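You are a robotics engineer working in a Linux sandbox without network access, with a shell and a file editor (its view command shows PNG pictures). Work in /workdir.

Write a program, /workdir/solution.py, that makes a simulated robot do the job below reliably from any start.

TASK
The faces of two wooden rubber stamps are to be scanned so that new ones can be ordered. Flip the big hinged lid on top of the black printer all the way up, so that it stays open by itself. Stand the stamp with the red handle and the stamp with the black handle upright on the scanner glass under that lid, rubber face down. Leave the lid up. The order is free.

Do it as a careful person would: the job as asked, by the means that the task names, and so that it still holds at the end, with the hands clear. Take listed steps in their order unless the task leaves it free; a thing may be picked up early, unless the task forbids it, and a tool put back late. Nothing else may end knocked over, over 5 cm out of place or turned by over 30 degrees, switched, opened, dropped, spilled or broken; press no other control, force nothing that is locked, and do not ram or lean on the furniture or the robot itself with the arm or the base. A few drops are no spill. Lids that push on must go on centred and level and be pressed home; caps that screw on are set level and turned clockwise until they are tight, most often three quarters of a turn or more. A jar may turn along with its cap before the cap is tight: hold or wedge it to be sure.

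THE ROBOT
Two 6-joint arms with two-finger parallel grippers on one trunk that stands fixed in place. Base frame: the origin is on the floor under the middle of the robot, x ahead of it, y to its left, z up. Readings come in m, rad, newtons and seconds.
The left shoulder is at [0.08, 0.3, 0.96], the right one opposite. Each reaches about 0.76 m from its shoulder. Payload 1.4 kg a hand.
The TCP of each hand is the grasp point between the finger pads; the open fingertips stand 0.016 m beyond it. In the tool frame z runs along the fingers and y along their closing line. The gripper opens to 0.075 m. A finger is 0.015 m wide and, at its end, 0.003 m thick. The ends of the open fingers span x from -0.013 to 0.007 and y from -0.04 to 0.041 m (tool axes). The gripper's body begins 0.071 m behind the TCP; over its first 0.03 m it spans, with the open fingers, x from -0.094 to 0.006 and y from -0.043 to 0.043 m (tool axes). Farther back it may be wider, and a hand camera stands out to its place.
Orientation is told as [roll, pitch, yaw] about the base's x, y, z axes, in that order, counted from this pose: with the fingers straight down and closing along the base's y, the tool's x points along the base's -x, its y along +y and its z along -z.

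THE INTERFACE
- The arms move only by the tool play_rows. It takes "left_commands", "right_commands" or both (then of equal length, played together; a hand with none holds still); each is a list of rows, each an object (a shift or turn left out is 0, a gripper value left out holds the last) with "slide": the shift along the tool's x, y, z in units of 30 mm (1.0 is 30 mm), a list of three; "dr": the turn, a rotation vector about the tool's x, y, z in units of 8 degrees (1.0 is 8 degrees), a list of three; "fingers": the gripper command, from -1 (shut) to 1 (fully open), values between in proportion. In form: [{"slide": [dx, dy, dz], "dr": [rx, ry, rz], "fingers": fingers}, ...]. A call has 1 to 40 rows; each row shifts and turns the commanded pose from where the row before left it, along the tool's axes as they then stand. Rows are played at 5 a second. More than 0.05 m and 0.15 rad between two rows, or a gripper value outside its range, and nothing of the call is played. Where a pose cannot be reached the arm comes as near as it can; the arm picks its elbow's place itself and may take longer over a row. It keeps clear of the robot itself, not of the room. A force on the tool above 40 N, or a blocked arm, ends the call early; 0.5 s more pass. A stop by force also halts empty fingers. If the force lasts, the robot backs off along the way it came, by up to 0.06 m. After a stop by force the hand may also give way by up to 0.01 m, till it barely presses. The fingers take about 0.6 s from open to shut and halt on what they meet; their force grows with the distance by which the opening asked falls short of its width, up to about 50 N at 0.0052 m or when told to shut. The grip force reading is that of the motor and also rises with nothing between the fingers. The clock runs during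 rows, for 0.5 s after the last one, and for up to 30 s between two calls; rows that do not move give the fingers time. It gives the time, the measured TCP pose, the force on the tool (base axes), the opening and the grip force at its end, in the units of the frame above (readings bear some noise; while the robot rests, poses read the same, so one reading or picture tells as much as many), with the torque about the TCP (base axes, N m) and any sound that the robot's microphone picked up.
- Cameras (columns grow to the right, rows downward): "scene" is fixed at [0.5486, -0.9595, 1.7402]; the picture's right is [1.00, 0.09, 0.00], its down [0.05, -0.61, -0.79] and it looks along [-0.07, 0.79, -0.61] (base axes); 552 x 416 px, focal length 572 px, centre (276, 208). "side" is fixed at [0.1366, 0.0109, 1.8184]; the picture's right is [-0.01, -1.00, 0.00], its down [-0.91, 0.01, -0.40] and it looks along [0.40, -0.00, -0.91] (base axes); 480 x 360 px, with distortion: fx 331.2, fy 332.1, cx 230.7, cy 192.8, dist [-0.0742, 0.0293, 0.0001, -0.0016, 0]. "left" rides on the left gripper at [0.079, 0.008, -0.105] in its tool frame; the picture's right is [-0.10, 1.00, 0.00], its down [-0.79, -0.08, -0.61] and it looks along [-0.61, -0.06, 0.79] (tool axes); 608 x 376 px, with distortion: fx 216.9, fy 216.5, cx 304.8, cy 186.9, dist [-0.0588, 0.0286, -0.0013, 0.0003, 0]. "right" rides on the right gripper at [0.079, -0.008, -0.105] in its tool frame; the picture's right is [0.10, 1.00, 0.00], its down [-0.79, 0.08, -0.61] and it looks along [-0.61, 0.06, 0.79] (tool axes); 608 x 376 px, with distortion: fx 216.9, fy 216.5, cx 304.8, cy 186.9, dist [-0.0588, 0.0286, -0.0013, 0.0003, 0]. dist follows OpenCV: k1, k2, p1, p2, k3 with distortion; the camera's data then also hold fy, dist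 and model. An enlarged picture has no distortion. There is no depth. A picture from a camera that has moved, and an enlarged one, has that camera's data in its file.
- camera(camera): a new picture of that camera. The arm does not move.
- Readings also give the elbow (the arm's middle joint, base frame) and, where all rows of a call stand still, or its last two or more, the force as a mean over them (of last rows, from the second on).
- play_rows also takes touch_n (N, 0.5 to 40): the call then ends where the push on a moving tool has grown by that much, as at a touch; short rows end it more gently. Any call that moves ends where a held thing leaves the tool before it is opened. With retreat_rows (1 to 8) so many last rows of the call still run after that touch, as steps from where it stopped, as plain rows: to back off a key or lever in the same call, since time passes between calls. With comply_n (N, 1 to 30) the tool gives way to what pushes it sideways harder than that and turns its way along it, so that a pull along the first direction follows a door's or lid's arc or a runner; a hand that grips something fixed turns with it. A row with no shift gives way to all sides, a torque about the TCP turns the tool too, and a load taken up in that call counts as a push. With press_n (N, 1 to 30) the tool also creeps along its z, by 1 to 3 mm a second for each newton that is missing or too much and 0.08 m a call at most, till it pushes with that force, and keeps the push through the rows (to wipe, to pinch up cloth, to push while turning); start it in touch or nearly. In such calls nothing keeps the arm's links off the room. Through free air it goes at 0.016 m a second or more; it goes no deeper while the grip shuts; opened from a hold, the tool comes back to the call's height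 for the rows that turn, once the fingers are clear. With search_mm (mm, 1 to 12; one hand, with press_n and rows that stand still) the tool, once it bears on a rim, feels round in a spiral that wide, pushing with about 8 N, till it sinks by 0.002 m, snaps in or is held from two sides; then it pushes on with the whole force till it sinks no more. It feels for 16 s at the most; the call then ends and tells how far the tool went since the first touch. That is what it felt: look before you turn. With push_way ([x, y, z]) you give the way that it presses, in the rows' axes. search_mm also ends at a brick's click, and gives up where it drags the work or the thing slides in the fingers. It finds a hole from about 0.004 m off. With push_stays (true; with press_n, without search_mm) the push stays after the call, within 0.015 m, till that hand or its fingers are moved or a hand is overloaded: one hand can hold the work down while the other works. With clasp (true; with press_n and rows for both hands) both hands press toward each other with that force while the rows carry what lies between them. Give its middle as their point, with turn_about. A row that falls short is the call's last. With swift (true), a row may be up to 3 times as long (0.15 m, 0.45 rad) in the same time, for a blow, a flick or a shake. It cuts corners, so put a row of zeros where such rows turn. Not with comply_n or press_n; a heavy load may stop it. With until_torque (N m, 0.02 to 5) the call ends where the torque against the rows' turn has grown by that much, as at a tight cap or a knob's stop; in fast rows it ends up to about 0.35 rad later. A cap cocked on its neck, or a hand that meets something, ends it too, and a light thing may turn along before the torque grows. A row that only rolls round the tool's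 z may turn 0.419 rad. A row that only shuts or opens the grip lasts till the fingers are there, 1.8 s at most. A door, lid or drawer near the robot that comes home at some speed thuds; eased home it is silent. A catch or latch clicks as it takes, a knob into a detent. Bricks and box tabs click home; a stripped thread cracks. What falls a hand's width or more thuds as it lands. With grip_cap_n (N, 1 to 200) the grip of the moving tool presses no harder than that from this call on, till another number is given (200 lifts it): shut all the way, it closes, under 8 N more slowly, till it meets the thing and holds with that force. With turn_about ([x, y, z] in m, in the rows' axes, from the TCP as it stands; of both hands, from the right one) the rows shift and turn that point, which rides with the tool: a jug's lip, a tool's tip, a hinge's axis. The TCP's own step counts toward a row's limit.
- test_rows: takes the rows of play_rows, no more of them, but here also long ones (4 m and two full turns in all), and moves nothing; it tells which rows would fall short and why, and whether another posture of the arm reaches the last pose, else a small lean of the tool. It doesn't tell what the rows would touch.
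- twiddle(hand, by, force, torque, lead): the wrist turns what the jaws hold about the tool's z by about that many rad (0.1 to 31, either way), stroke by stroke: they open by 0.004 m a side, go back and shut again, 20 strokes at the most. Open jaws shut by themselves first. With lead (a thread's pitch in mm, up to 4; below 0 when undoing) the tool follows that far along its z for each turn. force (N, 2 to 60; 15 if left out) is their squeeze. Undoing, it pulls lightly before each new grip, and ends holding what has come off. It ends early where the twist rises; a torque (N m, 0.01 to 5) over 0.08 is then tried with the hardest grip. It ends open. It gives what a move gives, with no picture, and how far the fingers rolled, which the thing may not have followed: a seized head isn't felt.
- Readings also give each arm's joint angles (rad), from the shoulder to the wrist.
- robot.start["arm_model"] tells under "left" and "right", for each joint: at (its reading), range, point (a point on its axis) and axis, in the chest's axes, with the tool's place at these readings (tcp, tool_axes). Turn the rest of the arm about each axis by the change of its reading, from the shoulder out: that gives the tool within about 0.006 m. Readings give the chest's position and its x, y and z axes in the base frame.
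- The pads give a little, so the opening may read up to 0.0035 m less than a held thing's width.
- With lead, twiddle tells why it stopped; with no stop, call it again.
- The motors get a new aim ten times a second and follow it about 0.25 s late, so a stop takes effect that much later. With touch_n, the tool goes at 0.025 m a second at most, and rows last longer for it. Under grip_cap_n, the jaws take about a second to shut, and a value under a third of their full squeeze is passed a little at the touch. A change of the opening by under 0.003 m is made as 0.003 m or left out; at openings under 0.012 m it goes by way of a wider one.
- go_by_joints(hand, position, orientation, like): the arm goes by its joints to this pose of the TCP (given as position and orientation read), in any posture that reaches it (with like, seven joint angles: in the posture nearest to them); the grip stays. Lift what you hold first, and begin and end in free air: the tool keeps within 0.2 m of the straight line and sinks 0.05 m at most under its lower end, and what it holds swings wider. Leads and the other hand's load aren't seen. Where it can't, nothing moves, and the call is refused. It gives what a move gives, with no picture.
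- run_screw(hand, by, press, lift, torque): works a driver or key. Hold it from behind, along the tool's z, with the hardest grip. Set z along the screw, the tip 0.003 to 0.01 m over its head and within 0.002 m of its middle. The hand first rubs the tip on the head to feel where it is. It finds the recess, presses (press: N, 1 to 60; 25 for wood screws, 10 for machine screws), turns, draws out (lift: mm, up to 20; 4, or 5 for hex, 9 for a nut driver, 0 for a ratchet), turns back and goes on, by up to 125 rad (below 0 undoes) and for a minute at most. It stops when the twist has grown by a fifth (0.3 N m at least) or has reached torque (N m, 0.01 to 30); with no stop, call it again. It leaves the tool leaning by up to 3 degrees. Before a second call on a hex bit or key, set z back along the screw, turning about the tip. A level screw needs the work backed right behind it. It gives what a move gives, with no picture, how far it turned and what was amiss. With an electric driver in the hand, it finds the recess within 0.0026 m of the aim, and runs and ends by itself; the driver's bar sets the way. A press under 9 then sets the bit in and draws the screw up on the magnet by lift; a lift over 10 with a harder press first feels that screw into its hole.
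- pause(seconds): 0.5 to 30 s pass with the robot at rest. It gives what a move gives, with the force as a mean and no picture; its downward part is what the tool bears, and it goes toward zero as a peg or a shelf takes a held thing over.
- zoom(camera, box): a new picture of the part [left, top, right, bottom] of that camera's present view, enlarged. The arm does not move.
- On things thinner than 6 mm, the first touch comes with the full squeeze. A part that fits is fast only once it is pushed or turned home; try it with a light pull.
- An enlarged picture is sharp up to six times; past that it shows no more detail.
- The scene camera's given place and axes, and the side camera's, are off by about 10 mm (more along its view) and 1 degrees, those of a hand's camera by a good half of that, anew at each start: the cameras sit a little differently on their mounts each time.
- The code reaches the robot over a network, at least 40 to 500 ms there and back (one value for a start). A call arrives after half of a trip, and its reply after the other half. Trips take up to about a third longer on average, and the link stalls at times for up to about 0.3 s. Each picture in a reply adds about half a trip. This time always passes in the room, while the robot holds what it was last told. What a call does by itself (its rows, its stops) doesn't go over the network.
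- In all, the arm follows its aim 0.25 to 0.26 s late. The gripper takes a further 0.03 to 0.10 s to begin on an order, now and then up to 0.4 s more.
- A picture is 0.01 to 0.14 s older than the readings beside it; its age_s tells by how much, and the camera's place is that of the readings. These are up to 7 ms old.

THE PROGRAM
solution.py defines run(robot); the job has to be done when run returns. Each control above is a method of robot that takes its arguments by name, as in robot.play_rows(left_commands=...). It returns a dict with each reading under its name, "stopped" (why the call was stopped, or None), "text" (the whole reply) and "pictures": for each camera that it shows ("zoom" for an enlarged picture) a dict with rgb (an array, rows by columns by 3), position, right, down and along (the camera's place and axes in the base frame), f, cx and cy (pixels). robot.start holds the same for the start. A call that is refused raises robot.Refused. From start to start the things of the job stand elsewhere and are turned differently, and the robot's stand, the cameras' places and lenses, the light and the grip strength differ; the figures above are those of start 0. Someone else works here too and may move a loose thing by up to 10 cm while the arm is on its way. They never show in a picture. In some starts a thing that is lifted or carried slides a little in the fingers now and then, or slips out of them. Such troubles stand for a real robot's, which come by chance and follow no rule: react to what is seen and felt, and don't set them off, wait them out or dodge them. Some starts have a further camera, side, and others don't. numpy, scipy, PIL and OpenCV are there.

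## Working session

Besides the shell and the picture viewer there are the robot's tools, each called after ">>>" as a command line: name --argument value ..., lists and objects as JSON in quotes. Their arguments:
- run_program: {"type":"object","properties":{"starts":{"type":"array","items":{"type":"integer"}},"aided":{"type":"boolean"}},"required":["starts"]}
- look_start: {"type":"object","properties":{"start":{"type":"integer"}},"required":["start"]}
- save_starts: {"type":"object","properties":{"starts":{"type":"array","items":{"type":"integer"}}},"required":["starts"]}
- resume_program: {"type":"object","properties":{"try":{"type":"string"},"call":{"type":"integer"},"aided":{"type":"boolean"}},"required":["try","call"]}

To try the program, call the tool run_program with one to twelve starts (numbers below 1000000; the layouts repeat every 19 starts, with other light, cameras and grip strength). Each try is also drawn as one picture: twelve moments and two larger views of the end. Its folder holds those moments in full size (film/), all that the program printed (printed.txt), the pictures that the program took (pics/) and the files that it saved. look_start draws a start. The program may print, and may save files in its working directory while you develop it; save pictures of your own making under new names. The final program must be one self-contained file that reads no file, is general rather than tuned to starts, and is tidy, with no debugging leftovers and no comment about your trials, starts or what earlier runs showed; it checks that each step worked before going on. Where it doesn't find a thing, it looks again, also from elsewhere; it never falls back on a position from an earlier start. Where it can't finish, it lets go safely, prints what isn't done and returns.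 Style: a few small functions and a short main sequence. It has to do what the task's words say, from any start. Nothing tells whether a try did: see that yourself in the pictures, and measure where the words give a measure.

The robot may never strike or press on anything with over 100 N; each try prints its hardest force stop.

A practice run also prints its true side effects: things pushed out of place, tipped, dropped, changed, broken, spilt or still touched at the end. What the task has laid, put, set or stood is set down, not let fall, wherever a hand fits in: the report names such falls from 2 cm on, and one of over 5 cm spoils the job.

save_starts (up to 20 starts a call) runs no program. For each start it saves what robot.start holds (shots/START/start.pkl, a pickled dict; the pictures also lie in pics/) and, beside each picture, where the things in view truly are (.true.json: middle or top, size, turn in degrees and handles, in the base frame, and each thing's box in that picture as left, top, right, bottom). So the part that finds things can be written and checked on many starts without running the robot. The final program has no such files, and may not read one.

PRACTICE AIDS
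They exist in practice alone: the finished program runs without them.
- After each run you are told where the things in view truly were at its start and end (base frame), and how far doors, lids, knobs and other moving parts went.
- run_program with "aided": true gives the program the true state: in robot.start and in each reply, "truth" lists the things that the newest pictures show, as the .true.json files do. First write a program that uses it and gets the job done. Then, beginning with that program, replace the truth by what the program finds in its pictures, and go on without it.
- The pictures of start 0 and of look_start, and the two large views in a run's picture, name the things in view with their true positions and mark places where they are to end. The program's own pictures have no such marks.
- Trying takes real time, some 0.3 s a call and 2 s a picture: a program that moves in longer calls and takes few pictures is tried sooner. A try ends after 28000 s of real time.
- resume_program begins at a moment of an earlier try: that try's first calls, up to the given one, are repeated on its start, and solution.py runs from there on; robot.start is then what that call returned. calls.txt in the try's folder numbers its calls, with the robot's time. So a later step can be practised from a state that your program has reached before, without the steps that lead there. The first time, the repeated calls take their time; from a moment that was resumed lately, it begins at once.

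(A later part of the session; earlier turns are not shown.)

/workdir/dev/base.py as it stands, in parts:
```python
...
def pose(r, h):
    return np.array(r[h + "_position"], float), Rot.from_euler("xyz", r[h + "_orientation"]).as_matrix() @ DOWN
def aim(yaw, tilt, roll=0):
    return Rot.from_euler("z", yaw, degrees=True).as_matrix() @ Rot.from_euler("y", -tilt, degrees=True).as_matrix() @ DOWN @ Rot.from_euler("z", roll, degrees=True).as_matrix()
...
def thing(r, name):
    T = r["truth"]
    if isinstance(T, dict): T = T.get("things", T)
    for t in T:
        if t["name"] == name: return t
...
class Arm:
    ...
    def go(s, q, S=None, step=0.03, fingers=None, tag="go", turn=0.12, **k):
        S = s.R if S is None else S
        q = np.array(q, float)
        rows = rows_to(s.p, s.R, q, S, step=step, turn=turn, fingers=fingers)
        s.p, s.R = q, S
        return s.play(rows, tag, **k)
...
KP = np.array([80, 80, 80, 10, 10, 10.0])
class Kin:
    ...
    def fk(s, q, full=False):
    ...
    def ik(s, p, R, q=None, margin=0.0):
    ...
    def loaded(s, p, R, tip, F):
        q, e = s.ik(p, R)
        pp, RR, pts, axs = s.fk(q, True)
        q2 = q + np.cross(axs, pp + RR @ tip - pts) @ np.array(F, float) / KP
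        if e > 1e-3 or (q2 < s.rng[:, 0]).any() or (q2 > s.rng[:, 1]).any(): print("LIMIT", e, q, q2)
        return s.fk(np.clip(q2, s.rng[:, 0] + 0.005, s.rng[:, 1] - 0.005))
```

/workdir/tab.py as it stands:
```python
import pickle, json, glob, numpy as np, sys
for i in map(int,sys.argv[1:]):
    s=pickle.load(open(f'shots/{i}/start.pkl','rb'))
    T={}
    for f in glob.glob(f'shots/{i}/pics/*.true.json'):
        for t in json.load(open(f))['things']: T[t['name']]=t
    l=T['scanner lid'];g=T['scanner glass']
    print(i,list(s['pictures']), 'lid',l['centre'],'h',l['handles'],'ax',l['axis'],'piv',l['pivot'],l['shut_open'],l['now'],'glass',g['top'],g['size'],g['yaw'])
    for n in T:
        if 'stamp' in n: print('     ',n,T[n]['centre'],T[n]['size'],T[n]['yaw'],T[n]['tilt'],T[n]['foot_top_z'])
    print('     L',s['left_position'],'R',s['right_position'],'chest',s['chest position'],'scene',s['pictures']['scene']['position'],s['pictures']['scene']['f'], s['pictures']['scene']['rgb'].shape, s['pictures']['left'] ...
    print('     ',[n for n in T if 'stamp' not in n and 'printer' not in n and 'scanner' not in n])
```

View /tmp/m.png

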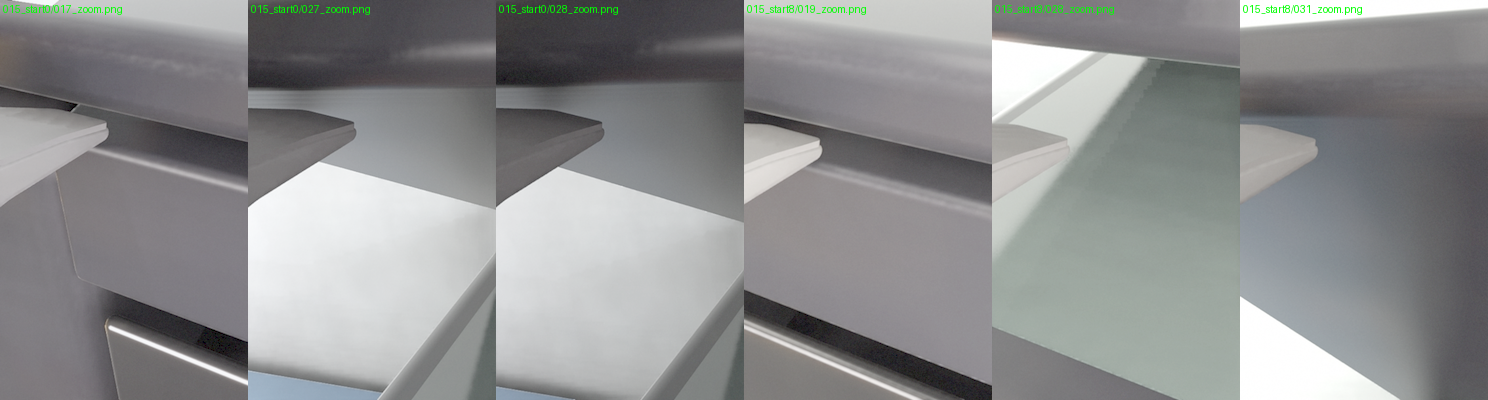

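```bash
cd /workdir; cat > dev/cap2.py <<'EOF'
import sys; sys.path.insert(0,'/workdir/dev')
from base import *
S0=pickle.load(open('/workdir/shots/0/start.pkl','rb')); K=Kin(S0,'right')
tip=np.array([-0.003,0.03,0.016])
print(K.rng)
for cx in (0.614,0.664,0.714):
  for cy in (-0.02,-0.07,-0.12):
    out=f"{cx} {cy}: "
    for dy in (-0.11,-0.05,0,0.05,0.11):
        S=aim(0,65,-90); t=np.array([cx-0.122,cy+dy,0.845])
        q,e=K.ik(t-S@tip,S)
        pp,RR,pts,axs=K.fk(q,True)
        J=np.cross(axs,t-pts)
        d=J@np.array([0.8,0,1])/KP
        lim=np.where(d>0,(K.rng[:,1]-q)/d,(K.rng[:,0]-q)/d)
        # reach at the end: farthest x of tip at z=1.075 over tilts/yaws
        best=0
        for x in np.arange(0.78,0.9,0.005):
            ok=False
            for tl in (90,):
                yaw=np.degrees(np.arctan2(cy+dy+0.3,x-0.06))
                S2=aim(yaw,tl,-90); q2,e2=K.ik(np.array([x,cy+dy,1.075])-S2@tip,S2,q)
                ok|=e2<3e-4
            if ok: best=x
            else: break
        out+=f" [{lim.min():.0f}N j{lim.argmin()+1} c{1000*(J.T@d)[2]:.0f} m{1000*(best-(cx+0.125)):.0f}]"
    print(out)
EOF
python3 dev/cap2.py; python3 tab.py 0 1 2 3 4 5 6 7 8 9 10 11 12 13 14 15 16 17 18 | cut -c1-200
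```

```text
[[-2.5831  3.0194]
 [-1.5359  2.0595]
 [ 0.0349  3.0543]
 [-1.5359  1.5359]
 [ 0.0349  3.1067]
 [-2.0595  2.0595]]
0.614 -0.02:  [34N j4 c9 m71] [45N j4 c9 m56] [55N j4 c9 m-739] [69N j4 c9 m-739] [57N j5 c9 m-739]
0.614 -0.07:  [28N j4 c10 m81] [36N j4 c9 m66] [45N j4 c9 m56] [55N j4 c9 m-739] [67N j5 c9 m-739]
0.614 -0.12:  [23N j4 c11 m86] [29N j4 c10 m76] [36N j4 c9 m66] [45N j4 c9 m56] [58N j4 c9 m-739]
0.664 -0.02:  [35N j4 c11 m21] [43N j4 c10 m6] [52N j4 c10 m-789] [64N j4 c10 m-789] [71N j5 c10 m-789]
0.664 -0.07:  [29N j4 c11 m31] [36N j4 c11 m16] [43N j4 c10 m6] [52N j4 c10 m-789] [66N j4 c10 m-789]
0.664 -0.12:  [25N j4 c12 m36] [30N j4 c11 m26] [36N j4 c11 m16] [43N j4 c10 m6] [55N j4 c10 m-789]
0.714 -0.02:  [36N j4 c12 m-29] [44N j4 c11 m-44] [52N j4 c11 m-839] [63N j4 c11 m-839] [81N j4 c11 m-839]
0.714 -0.07:  [32N j4 c12 m-19] [37N j4 c12 m-34] [44N j4 c11 m-44] [52N j4 c11 m-839] [65N j4 c11 m-839]
0.714 -0.12:  [28N j4 c13 m-14] [32N j4 c12 m-24] [37N j4 c12 m-34] [44N j4 c11 m-44] [54N j4 c11 m-839]
0 ['scene', 'right', 'left', 'side'] lid [0.664, -0.07, 0.855] h [[0.541, -0.072, 0.855]] ax [0.0, 1.0, 0.0] piv [0.789, -0.102, 0.862] [0.0, 88.0] -0.0 glass [0.663, -0.07, 0.842] [0.26, 0.21] -90.0
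      paid stamp [0.396, 0.277, 0.754] [0.052, 0.026, 0.068] -145.0 0 [0.72, 0.788]
      true copy stamp [0.481, 0.225, 0.754] [0.052, 0.026, 0.068] -118.0 0 [0.72, 0.788]
     L [0.3978, 0.3002, 0.8852] R [0.397, -0.3005, 0.8844] chest [0.0, -0.0002, 0.96] scene [ 0.5486 -0.9595  1.7402] 571.5 (416, 552, 3) (376, 608, 3) 216.9
      ['handwritten note', 'paper slip', 'usb lead', 'paper cassette', 'wad of copy paper']
1 ['scene', 'right', 'left', 'side'] lid [0.664, -0.12, 0.855] h [[0.541, -0.122, 0.855]] ax [0.0, 1.0, 0.0] piv [0.789, -0.152, 0.862] [0.0, 88.0] -0.0 glass [0.663, -0.12, 0.842] [0.26, 0.21] -90.0
      paid stamp [0.407, 0.137, 0.754] [0.052, 0.026, 0.068] -58.0 0 [0.72, 0.788]
      true copy stamp [0.467, 0.305, 0.754] [0.052, 0.026, 0.068] 129.0 0 [0.72, 0.788]
     L [0.3973, 0.2994, 0.8851] R [0.3968, -0.3025, 0.8842] chest [0.0, -0.0002, 0.9601] scene [ 0.4785 -0.5635  1.5673] 571.5 (416, 552, 3) (376, 608, 3) 216.9
      ['paper slip', 'handwritten note', 'paper cassette', 'wad of copy paper', 'power strip switch', 'usb lead']
2 ['scene', 'right', 'left', 'side'] lid [0.714, -0.12, 0.855] h [[0.591, -0.122, 0.855]] ax [0.0, 1.0, 0.0] piv [0.839, -0.152, 0.862] [0.0, 88.0] -0.0 glass [0.713, -0.12, 0.842] [0.26, 0.21] -90.0
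      paid stamp [0.41, 0.15, 0.754] [0.052, 0.026, 0.068] 158.0 0 [0.72, 0.788]
      true copy stamp [0.592, 0.072, 0.754] [0.052, 0.026, 0.068] -146.0 0 [0.72, 0.788]
     L [0.398, 0.2997, 0.885] R [0.3971, -0.3005, 0.8844] chest [0.0001, -0.0002, 0.96] scene [ 0.3265 -0.6066  1.5672] 506.1 (416, 552, 3) (376, 608, 3) 216.9
      ['paper slip', 'handwritten note', 'paper cassette', 'wad of copy paper', 'usb lead', 'power strip switch']
3 ['scene', 'right', 'left', 'side'] lid [0.664, -0.12, 0.855] h [[0.541, -0.122, 0.855]] ax [0.0, 1.0, 0.0] piv [0.789, -0.152, 0.862] [0.0, 88.0] -0.0 glass [0.663, -0.12, 0.842] [0.26, 0.21] -90.0
      paid stamp [0.498, 0.175, 0.754] [0.052, 0.026, 0.068] -22.0 0 [0.72, 0.788]
      true copy stamp [0.52, 0.247, 0.754] [0.052, 0.026, 0.068] 109.0 0 [0.72, 0.788]
     L [0.3983, 0.3027, 0.885] R [0.394, -0.2987, 0.8844] chest [0.0001, -0.0, 0.9599] scene [ 0.6789 -0.5625  1.5985] 571.5 (416, 552, 3) (376, 608, 3) 216.9
      ['paper slip', 'handwritten note', 'paper cassette', 'wad of copy paper', 'power strip switch', 'usb lead']
4 ['scene', 'right', 'left', 'side'] lid [0.714, -0.12, 0.855] h [[0.591, -0.122, 0.855]] ax [0.0, 1.0, 0.0] piv [0.839, -0.152, 0.862] [0.0, 88.0] -0.0 glass [0.713, -0.12, 0.842] [0.26, 0.21] -90.0
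      paid stamp [0.44, 0.084, 0.754] [0.052, 0.026, 0.068] 40.0 0 [0.72, 0.788]
      true copy stamp [0.475, 0.162, 0.754] [0.052, 0.026, 0.068] -30.0 0 [0.72, 0.788]
     L [0.3972, 0.2984, 0.8858] R [0.3978, -0.3022, 0.8844] chest [0.0, 0.0001, 0.9602] scene [ 0.2235 -0.4307  1.5875] 504.0 (416, 552, 3) (376, 608, 3) 216.9
      ['paper slip', 'handwritten note', 'paper cassette', 'wad of copy paper', 'usb lead', 'power strip switch']
5 ['scene', 'right', 'left', 'side'] lid [0.714, -0.07, 0.855] h [[0.591, -0.072, 0.855]] ax [0.0, 1.0, 0.0] piv [0.839, -0.102, 0.862] [0.0, 88.0] -0.0 glass [0.713, -0.07, 0.842] [0.26, 0.21] -90.0
      paid stamp [0.593, 0.191, 0.754] [0.052, 0.026, 0.068] 108.0 0 [0.72, 0.788]
      true copy stamp [0.501, 0.214, 0.754] [0.052, 0.026, 0.068] -96.0 0 [0.72, 0.788]
     L [0.3936, 0.2996, 0.8891] R [0.398, -0.299, 0.8844] chest [0.0001, -0.0002, 0.9599] scene [ 0.524  -0.551   1.5745] 571.5 (416, 552, 3) (376, 608, 3) 216.9
      ['handwritten note', 'paper slip', 'usb lead', 'power strip switch', 'paper cassette', 'calculator zero key', 'wad of copy paper']
6 ['scene', 'right', 'left', 'side'] lid [0.664, -0.07, 0.855] h [[0.541, -0.072, 0.855]] ax [0.0, 1.0, 0.0] piv [0.789, -0.102, 0.862] [0.0, 88.0] -0.0 glass [0.663, -0.07, 0.842] [0.26, 0.21] -90.0
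      paid stamp [0.502, 0.243, 0.754] [0.052, 0.026, 0.068] 14.0 0 [0.72, 0.788]
      true copy stamp [0.412, 0.216, 0.754] [0.052, 0.026, 0.068] -128.0 0 [0.72, 0.788]
     L [0.3971, 0.2976, 0.8856] R [0.3988, -0.3003, 0.8844] chest [-0.0, -0.0, 0.9599] scene [ 0.5184 -0.4938  1.6809] 571.5 (416, 552, 3) (376, 608, 3) 216.9
      ['handwritten note', 'paper slip', 'usb lead', 'paper cassette', 'wad of copy paper']
7 ['scene', 'right', 'left', 'side'] lid [0.664, -0.07, 0.855] h [[0.541, -0.072, 0.855]] ax [0.0, 1.0, 0.0] piv [0.789, -0.102, 0.862] [0.0, 88.0] -0.0 glass [0.663, -0.07, 0.842] [0.26, 0.21] -90.0
      paid stamp [0.505, 0.155, 0.754] [0.052, 0.026, 0.068] 93.0 0 [0.72, 0.788]
      true copy stamp [0.428, 0.283, 0.754] [0.052, 0.026, 0.068] 63.0 0 [0.72, 0.788]
     L [0.3977, 0.3007, 0.8849] R [0.3961, -0.2985, 0.884] chest [0.0001, 0.0001, 0.9601] scene [ 0.6711 -0.4515  1.6493] 571.5 (416, 552, 3) (376, 608, 3) 216.9
      ['handwritten note', 'paper slip', 'usb lead', 'power strip switch', 'paper cassette', 'wad of copy paper']
8 ['scene', 'right', 'left', 'side'] lid [0.714, -0.12, 0.855] h [[0.591, -0.122, 0.855]] ax [0.0, 1.0, 0.0] piv [0.839, -0.152, 0.862] [0.0, 88.0] -0.0 glass [0.713, -0.12, 0.842] [0.26, 0.21] -90.0
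      paid stamp [0.433, 0.215, 0.754] [0.052, 0.026, 0.068] 44.0 0 [0.72, 0.788]
      true copy stamp [0.533, 0.302, 0.754] [0.052, 0.026, 0.068] 100.0 0 [0.72, 0.788]
     L [0.3982, 0.2996, 0.885] R [0.3963, -0.303, 0.8841] chest [0.0002, 0.0001, 0.96] scene [ 0.754  -0.6814  1.4445] 460.6 (416, 552, 3) (376, 608, 3) 216.9
      ['paper slip', 'handwritten note', 'paper cassette', 'wad of copy paper', 'usb lead']
9 ['scene', 'right', 'left', 'side'] lid [0.714, -0.07, 0.855] h [[0.591, -0.072, 0.855]] ax [0.0, 1.0, 0.0] piv [0.839, -0.102, 0.862] [0.0, 88.0] -0.0 glass [0.713, -0.07, 0.842] [0.26, 0.21] -90.0
      paid stamp [0.463, 0.246, 0.754] [0.052, 0.026, 0.068] -36.0 0 [0.72, 0.788]
      true copy stamp [0.582, 0.153, 0.754] [0.052, 0.026, 0.068] -24.0 0 [0.72, 0.788]
     L [0.3988, 0.3009, 0.8847] R [0.397, -0.3028, 0.8842] chest [0.0001, 0.0001, 0.96] scene [ 0.6425 -0.5431  1.6448] 571.5 (416, 552, 3) (376, 608, 3) 216.9
      ['handwritten note', 'paper slip', 'usb lead', 'power strip switch', 'paper cassette', 'calculator zero key', 'wad of copy paper']
10 ['scene', 'right', 'left', 'side'] lid [0.714, -0.07, 0.855] h [[0.591, -0.072, 0.855]] ax [0.0, 1.0, 0.0] piv [0.839, -0.102, 0.862] [0.0, 88.0] -0.0 glass [0.713, -0.07, 0.842] [0.26, 0.21] -90.0
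      paid stamp [0.598, 0.171, 0.754] [0.052, 0.026, 0.068] 145.0 0 [0.72, 0.788]
      true copy stamp [0.486, 0.336, 0.754] [0.052, 0.026, 0.068] -40.0 0 [0.72, 0.788]
     L [0.3966, 0.2997, 0.8855] R [0.3981, -0.3027, 0.8843] chest [-0.0002, 0.0, 0.9601] scene [0.6317 0.6887 1.5154] 410.7 (416, 552, 3) (376, 608, 3) 216.9
      ['handwritten note', 'paper slip', 'usb lead', 'paper cassette', 'calculator zero key', 'wad of copy paper', 'calculator point key']
11 ['scene', 'right', 'left', 'side'] lid [0.664, -0.07, 0.855] h [[0.541, -0.072, 0.855]] ax [0.0, 1.0, 0.0] piv [0.789, -0.102, 0.862] [0.0, 88.0] -0.0 glass [0.663, -0.07, 0.842] [0.26, 0.21] -90.0
      paid stamp [0.436, 0.152, 0.754] [0.052, 0.026, 0.068] 44.0 0 [0.72, 0.788]
      true copy stamp [0.389, 0.297, 0.754] [0.052, 0.026, 0.068] 48.0 0 [0.72, 0.788]
     L [0.3984, 0.2974, 0.885] R [0.3943, -0.2976, 0.8845] chest [0.0, -0.0, 0.96] scene [ 0.5833 -0.7091  1.9864] 571.5 (416, 552, 3) (376, 608, 3) 216.9
      ['handwritten note', 'paper slip', 'usb lead', 'power strip switch', 'paper cassette', 'wad of copy paper']
12 ['scene', 'right', 'left', 'side'] lid [0.614, -0.07, 0.855] h [[0.491, -0.072, 0.855]] ax [0.0, 1.0, 0.0] piv [0.739, -0.102, 0.862] [0.0, 88.0] -0.0 glass [0.613, -0.07, 0.842] [0.26, 0.21] -90.0
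      paid stamp [0.348, 0.164, 0.754] [0.052, 0.026, 0.068] -153.0 0 [0.72, 0.788]
      true copy stamp [0.504, 0.362, 0.754] [0.052, 0.026, 0.068] -147.0 0 [0.72, 0.788]
     L [0.3972, 0.3003, 0.8853] R [0.3988, -0.301, 0.8847] chest [0.0001, 0.0001, 0.96] scene [ 0.2248 -0.4446  1.7494] 515.6 (416, 552, 3) (376, 608, 3) 216.9
      ['handwritten note', 'paper slip', 'power strip switch', 'usb lead', 'paper cassette', 'wad of copy paper']
13 ['scene', 'right', 'left', 'side'] lid [0.664, -0.12, 0.855] h [[0.541, -0.122, 0.855]] ax [0.0, 1.0, 0.0] piv [0.789, -0.152, 0.862] [0.0, 88.0] -0.0 glass [0.663, -0.12, 0.842] [0.26, 0.21] -90.0
      paid stamp [0.402, 0.121, 0.754] [0.052, 0.026, 0.068] -138.0 0 [0.72, 0.788]
      true copy stamp [0.499, 0.304, 0.754] [0.052, 0.026, 0.068] -42.0 0 [0.72, 0.788]
     L [0.3978, 0.2973, 0.8851] R [0.3974, -0.2979, 0.884] chest [0.0001, -0.0, 0.96] scene [ 0.5192 -0.4801  1.72  ] 571.5 (416, 552, 3) (376, 608, 3) 216.9
      ['paper slip', 'handwritten note', 'paper cassette', 'wad of copy paper', 'power strip switch', 'usb lead']
14 ['scene', 'right', 'left', 'side'] lid [0.614, -0.02, 0.855] h [[0.491, -0.022, 0.855]] ax [0.0, 1.0, 0.0] piv [0.739, -0.052, 0.862] [0.0, 88.0] -0.0 glass [0.613, -0.02, 0.842] [0.26, 0.21] -90.0
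      paid stamp [0.391, 0.247, 0.754] [0.052, 0.026, 0.068] 147.0 0 [0.72, 0.788]
      true copy stamp [0.472, 0.342, 0.754] [0.052, 0.026, 0.068] -40.0 0 [0.72, 0.788]
     L [0.3943, 0.2999, 0.8888] R [0.3973, -0.3027, 0.8833] chest [0.0001, -0.0001, 0.9601] scene [ 0.3023 -0.5733  1.552 ] 490.2 (416, 552, 3) (376, 608, 3) 216.9
      ['handwritten note', 'usb lead', 'power strip switch', 'power strip', 'calculator zero key', 'paper slip']
15 ['scene', 'right', 'left', 'side'] lid [0.664, -0.12, 0.855] h [[0.541, -0.122, 0.855]] ax [0.0, 1.0, 0.0] piv [0.789, -0.152, 0.862] [0.0, 88.0] -0.0 glass [0.663, -0.12, 0.842] [0.26, 0.21] -90.0
      paid stamp [0.545, 0.116, 0.754] [0.052, 0.026, 0.068] 64.0 0 [0.72, 0.788]
      true copy stamp [0.523, 0.315, 0.754] [0.052, 0.026, 0.068] -29.0 0 [0.72, 0.788]
     L [0.399, 0.2974, 0.8856] R [0.3985, -0.3014, 0.8843] chest [0.0, 0.0, 0.9601] scene [0.6682 0.4897 1.7291] 409.5 (416, 552, 3) (376, 608, 3) 216.9
      ['paper slip', 'handwritten note', 'paper cassette', 'wad of copy paper', 'usb lead']
16 ['scene', 'right', 'left', 'side'] lid [0.664, -0.07, 0.855] h [[0.541, -0.072, 0.855]] ax [0.0, 1.0, 0.0] piv [0.789, -0.102, 0.862] [0.0, 88.0] -0.0 glass [0.663, -0.07, 0.842] [0.26, 0.21] -90.0
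      paid stamp [0.457, 0.122, 0.754] [0.052, 0.026, 0.068] -11.0 0 [0.72, 0.788]
      true copy stamp [0.556, 0.192, 0.754] [0.052, 0.026, 0.068] 6.0 0 [0.72, 0.788]
     L [0.3978, 0.3007, 0.8851] R [0.3972, -0.2997, 0.8844] chest [0.0001, 0.0, 0.9599] scene [0.6664 0.6476 1.3643] 444.1 (416, 552, 3) (376, 608, 3) 216.9
      ['handwritten note', 'paper slip', 'usb lead', 'paper cassette', 'wad of copy paper']
17 ['scene', 'right', 'left', 'side'] lid [0.714, -0.02, 0.855] h [[0.591, -0.022, 0.855]] ax [0.0, 1.0, 0.0] piv [0.839, -0.052, 0.862] [0.0, 88.0] -0.0 glass [0.713, -0.02, 0.842] [0.26, 0.21] -90.0
      paid stamp [0.449, 0.249, 0.754] [0.052, 0.026, 0.068] -60.0 0 [0.72, 0.788]
      true copy stamp [0.611, 0.412, 0.754] [0.052, 0.026, 0.068] -62.0 0 [0.72, 0.788]
     L [0.3998, 0.2992, 0.8841] R [0.3982, -0.2987, 0.8842] chest [0.0002, 0.0, 0.9601] scene [ 0.7196 -0.688   1.4749] 520.7 (416, 552, 3) (376, 608, 3) 216.9
      ['handwritten note', 'usb lead', 'paper slip', 'calculator zero key', 'calculator point key', 'calculator double zero key', 'calculator all clear key']
18 ['scene', 'right', 'left', 'side'] lid [0.714, -0.07, 0.855] h [[0.591, -0.072, 0.855]] ax [0.0, 1.0, 0.0] piv [0.839, -0.102, 0.862] [0.0, 88.0] -0.0 glass [0.713, -0.07, 0.842] [0.26, 0.21] -90.0
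      paid stamp [0.399, 0.13, 0.754] [0.052, 0.026, 0.068] 163.0 0 [0.72, 0.788]
      true copy stamp [0.473, 0.164, 0.754] [0.052, 0.026, 0.068] 128.0 0 [0.72, 0.788]
     L [0.3935, 0.2978, 0.8903] R [0.3963, -0.2988, 0.8842] chest [0.0, -0.0001, 0.9599] scene [ 0.6838 -0.5877  1.5099] 571.5 (416, 552, 3) (376, 608, 3) 216.9
      ['handwritten note', 'paper slip', 'usb lead', 'power strip switch', 'paper cassette', 'calculator zero key', 'wad of copy paper']
```

```bash
cd /workdir; cat > dev/reach.py <<'EOF'
import sys; sys.path.insert(0,'/workdir/dev')
from base import *
from scipy.optimize import minimize
S0=pickle.load(open('/workdir/shots/0/start.pkl','rb')); K=Kin(S0,'right')
print(K.pt, K.ax, K.tcp)
def solve(y,z,tip,roll=None):
    best=None
    for q6 in ([-1.5,0,1.5] if roll is None else [roll]):
        q0,e=K.ik(np.array([0.75,y,z]),aim(10,90,np.degrees(q6)))
        def T(q):
            p,R=K.fk(q); return p+R@tip
        b=[tuple(r) for r in K.rng]
        if roll is not None: b[5]=(q0[5]-0.02,q0[5]+0.02)
        res=minimize(lambda q:-T(q)[0],q0,bounds=b,constraints={'type':'eq','fun':lambda q:T(q)[1:]-[y,z]},method='SLSQP')
        if best is None or res.fun<best.fun: best=res
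    p,R=K.fk(best.x)
    return -best.fun,best.x,np.degrees(np.arctan2(R[1,2],R[0,2])),np.degrees(np.arccos(-R[2,2]))
for y in (-0.15,-0.2,-0.25):
  for z in (1.0,1.04,1.08):
    for name,tip in (('L',[0.0,0.03,0.016]),('L-',[-0.008,0.03,0.016]),('shut',[0,0,0.016]),('L75',[0.0,0.0375,0.016])):
        x,q,yaw,tilt=solve(y,z,np.array(tip),-1.57)
        print(y,z,name,round(x,4),np.round(q,2),round(yaw),round(tilt))
EOF
python3 dev/reach.py; tail -6 runs/012_start17/log.txt | cut -c1-220
```

```text
[[ 0.06   -0.3002  0.9191]
 [ 0.08   -0.3003  0.96  ]
 [ 0.1988 -0.3009  1.1957]
 [ 0.4409 -0.3022  1.1248]
 [ 0.4805 -0.3024  1.0508]
 [ 0.441  -0.3019  1.0155]] [[ 0.      0.      1.    ]
 [ 0.0052  1.      0.    ]
 [ 0.0052  1.      0.    ]
 [ 0.0052  1.      0.    ]
 [-1.      0.0052 -0.0011]
 [ 0.0011  0.0079 -1.    ]] [ 0.3972 -0.3008  0.8844]
-0.15 1.0 L 0.8443 [ 0.19  1.52  0.24 -0.35  1.33 -1.59] 25 99
-0.15 1.0 L- 0.8425 [ 0.19  1.52  0.24 -0.35  1.37 -1.59] 22 99
-0.15 1.0 shut 0.8425 [ 0.19  1.52  0.24 -0.24  1.33 -1.55] 24 93
-0.15 1.0 L75 0.8453 [ 0.19  1.52  0.24 -0.38  1.33 -1.59] 25 101
-0.15 1.04 L 0.8411 [ 0.19  1.47  0.24 -0.35  1.33 -1.59] 25 102
-0.15 1.04 L- 0.8394 [ 0.19  1.47  0.24 -0.35  1.37 -1.59] 22 102
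-0.15 1.04 shut 0.8393 [ 0.19  1.47  0.24 -0.24  1.33 -1.55] 25 96
-0.15 1.04 L75 0.8421 [ 0.19  1.47  0.24 -0.38  1.33 -1.59] 25 104
-0.15 1.08 L 0.8359 [ 0.19  1.42  0.24 -0.35  1.33 -1.59] 25 105
-0.15 1.08 L- 0.8341 [ 0.19  1.42  0.24 -0.35  1.37 -1.59] 23 105
-0.15 1.08 shut 0.834 [ 0.19  1.42  0.24 -0.24  1.33 -1.55] 25 99
-0.15 1.08 L75 0.8369 [ 0.19  1.42  0.24 -0.38  1.33 -1.59] 25 106
-0.2 1.0 L 0.8522 [ 0.13  1.52  0.24 -0.35  1.33 -1.59] 21 99
-0.2 1.0 L- 0.8505 [ 0.13  1.52  0.24 -0.35  1.37 -1.59] 19 99
-0.2 1.0 shut 0.8504 [ 0.13  1.52  0.24 -0.24  1.33 -1.55] 21 93
-0.2 1.0 L75 0.8532 [ 0.13  1.52  0.24 -0.38  1.33 -1.59] 21 101
-0.2 1.04 L 0.8491 [ 0.13  1.47  0.24 -0.35  1.33 -1.59] 21 102
-0.2 1.04 L- 0.8474 [ 0.13  1.47  0.24 -0.35  1.37 -1.59] 19 102
-0.2 1.04 shut 0.8473 [ 0.13  1.47  0.24 -0.24  1.33 -1.55] 21 96
-0.2 1.04 L75 0.8501 [ 0.13  1.47  0.24 -0.38  1.33 -1.59] 21 103
-0.2 1.08 L 0.8439 [ 0.13  1.42  0.24 -0.35  1.33 -1.59] 22 105
-0.2 1.08 L- 0.8421 [ 0.13  1.42  0.24 -0.35  1.37 -1.59] 19 105
-0.2 1.08 shut 0.8421 [ 0.13  1.42  0.24 -0.24  1.33 -1.55] 21 99
-0.2 1.08 L75 0.8449 [ 0.13  1.42  0.24 -0.38  1.33 -1.59] 22 106
-0.25 1.0 L 0.8569 [ 0.06  1.52  0.24 -0.35  1.33 -1.59] 17 99
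-0.25 1.0 L- 0.8552 [ 0.06  1.52  0.24 -0.35  1.37 -1.59] 15 99
-0.25 1.0 shut 0.8552 [ 0.06  1.52  0.24 -0.24  1.33 -1.55] 17 93
-0.25 1.0 L75 0.8579 [ 0.06  1.52  0.24 -0.38  1.33 -1.59] 18 101
-0.25 1.04 L 0.8538 [ 0.06  1.47  0.24 -0.35  1.33 -1.59] 18 102
-0.25 1.04 L- 0.8521 [ 0.06  1.47  0.24 -0.35  1.37 -1.59] 15 102
-0.25 1.04 shut 0.8521 [ 0.06  1.47  0.24 -0.24  1.33 -1.55] 17 96
-0.25 1.04 L75 0.8548 [ 0.06  1.47  0.24 -0.38  1.33 -1.59] 18 103
-0.25 1.08 L 0.8487 [ 0.06  1.42  0.24 -0.35  1.33 -1.59] 18 105
-0.25 1.08 L- 0.8469 [ 0.06  1.42  0.24 -0.35  1.37 -1.59] 15 105
-0.25 1.08 shut 0.8469 [ 0.06  1.42  0.24 -0.24  1.33 -1.55] 17 99
-0.25 1.08 L75 0.8496 [ 0.06  1.42  0.24 -0.38  1.33 -1.59] 18 106
a73F5    t31.0 p [ 0.7554 -0.1358  1.1101] e [-5.3  2.2  8.1] [ 0.1 -0.7 -0. ] F [-5.0, 0.1, -1.5] w 0.0599  [-0.0]
a80F4    t32.2 p [ 0.7809 -0.1391  1.1056] e [-5.8  1.6  8.1] [ 0.1 -0.9 -0.1] F [-14.7, -3.4, -2.4] w 0.0599  [-0.0]
press    t36.1 p [ 0.8208 -0.1267  1.0727] e [ 36.   14.6 -23.5] [-0.9  2.8 -0.2] F [-3.4, -0.9, -4.5] w 0.0599 stopped in row 15 (right hand): the arm was blocked; the commanded pos [-0.0]
press    t37.5 p [ 0.8204 -0.1273  1.0622] e [  0.2  -0.5 -10.2] [-0.2  1.   0.1] F [-14.1, -4.4, -2.2] w 0.0599 stopped in row 2 (right hand): the arm was blocked; the commanded pose [-0.0]
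go       t39.1 p [ 0.7754 -0.1259  1.046 ] e [  5.9   1.6 -15.7] [-0.5  1.7  0.1] F [13.6, 3.8, 0.5] w 0.0599  [-0.0]
go       t42.8 p [ 0.4684 -0.216   0.9978] e [3.  2.5 3.2] [-0.3 -0.7  0. ] F [0.4, 1.2, -0.5] w 0.0599  [-0.0]
```

```bash
cd /workdir; cat > dev/lid2.py <<'EOF'
def run(robot):
    r = robot.start
    h = np.array(thing(r, "scanner lid")["handles"][0])
    A = Arm(robot, "right"); K = Kin(r, "right")
    TILT = 65
    S = aim(0, TILT, -90)
    w = 0.06
    A.tip = tip = np.array([-0.003, w / 2, 0.016])
    y = h[1] + np.interp(h[0], [0.49, 0.59], [-0.03, -0.12])
    def at(): p, R = pose(A.r, "right"); return p + R @ tip
    def lid(): return thing(A.r, "scanner lid")["now"]
    def slid(): return round(1000 * (thing(A.r, "scanner lid")["pivot"][0] - h[0] - 0.248))
    def to(t, F=(0, 0, 0), S=S, **k): A.go(*K.loaded(np.array(t) - S @ tip, S, tip, F), **k)
    A.go([0.42, -0.2, 0.96], aim(0, 50, -45), fingers=2 * w / 0.075 - 1)
    to([h[0] + 0.03, y, 0.90])
    to([h[0] + 0.03, y, 0.83], step=0.006, tag="top")
    top = at()[2]
    to([h[0] + 0.03, y, top + 0.025], step=0.015)
    to([h[0] - 0.03, y, top + 0.02], step=0.015)
    to([h[0] - 0.025, y, top - 0.014], step=0.015)
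    for k in range(10):
        t = np.array([h[0] - 0.008 + 0.004 * k, y, top - 0.014])
        to(t, step=0.003, tag="in")
        if t[0] - at()[0] > 0.0045: break
    face, zf = at()[0], at()[2]
    to([face + 0.003, y, top - 0.045], step=0.004, tag="ledge")
    ledge = at()
    t = at(); t[1] = y
    to(t, (8, 0, -1), step=0.004, tag="seat")
    seat = at()
    print(f"top {top:.4f} face {1000*(face-h[0]):.1f} at {1000*(zf-top):.1f} ledge", np.round(1000 * (ledge - [face, y, top]), 1), "seat", np.round(1000 * (seat - [face, y, top]), 1))
    for up in np.arange(3, 28, 1.5):
        t = at(); t[1] = y
        to(t, (max(8, 0.7 * up), 0, up), step=0.008, tag=f"F{up}")
        if at()[2] > seat[2] + 0.015 or A.r["stopped"]: break
    piv = np.array([face + 0.255, 0, top])
    def polar():
        d = at() - piv
        return np.degrees(np.arctan2(d[2], -d[0]) + np.arcsin(0.018 / np.hypot(d[0], d[2]))), np.hypot(d[0], d[2])
    print("moved at", up, "rise", round(1000 * (at()[2] - seat[2])), "sag", round(1000 * (A.p - pose(A.r, "right")[0])[2]), "lid", lid(), "polar", np.round(polar(), 3), "slid", slid(), (A.r["stopped"] or "")[:60])
    if lid() < 1: return
    def arc(a, rho=None):
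        rho = np.interp(a, [50, 80], [0.21, 0.18])
        a = np.radians(a)
        return np.array([piv[0] - rho * np.cos(a) - 0.018 * np.sin(a), y, piv[2] + rho * np.sin(a) - 0.018 * np.cos(a)])
    yaw = 12 + np.degrees(np.arctan2(y + 0.3, 0.77))
    def tool(a): return aim(np.interp(a, [20, 75], [0, yaw]), np.interp(a, [20, 75], [TILT, 100]), -90)
    a = polar()[0]
    to(arc(a), (3, 0, 2), step=0.012, tag="tuck")
    print("after tuck", np.round(polar(), 3), lid())
    F = 5
    for k in range(25):
        a0 = polar()[0]
        if a0 > 74: break
        a = min(a0 + 12, 78)
        to(arc(a), F * np.array([np.sin(np.radians(a)), 0, np.cos(np.radians(a))]), S=tool(a), step=0.012, tag=f"a{a:.0f}F{F:.0f}")
        F = np.clip(F + 0.3 * (a - polar()[0]), 0, 25)
    print("arc", k, "F", round(F, 1), "angle", round(polar()[0], 1), lid(), "slid", slid())
    t = arc(a); lag0 = t[0] - at()[0]
    for k in range(20):
        t[0] += 0.004
        to(t, (F, 0, 0), S=tool(a), step=0.003, tag="end")
        if t[0] - at()[0] > lag0 + 0.008 or A.r["stopped"]: break
    print("end", k, round(polar()[0], 1), lid(), A.r["right_ft_force"], "slid", slid(), (A.r["stopped"] or "")[:60])
    A.go(A.p - [0.06, 0, 0], step=0.012)
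    A.go([0.45, -0.25, 1.0], aim(0, 60, 0))
    robot.camera(camera="right")
    robot.camera(camera="left")
    robot.camera(camera="scene")
EOF
cat dev/base.py dev/lid2.py > solution.py; sed -i 's/print("LIMIT", e, q, q2)/print("LIMIT", round(e, 4), file=open("log.txt", "a"))/' solution.py dev/base.py
```

```text
(no output)
```

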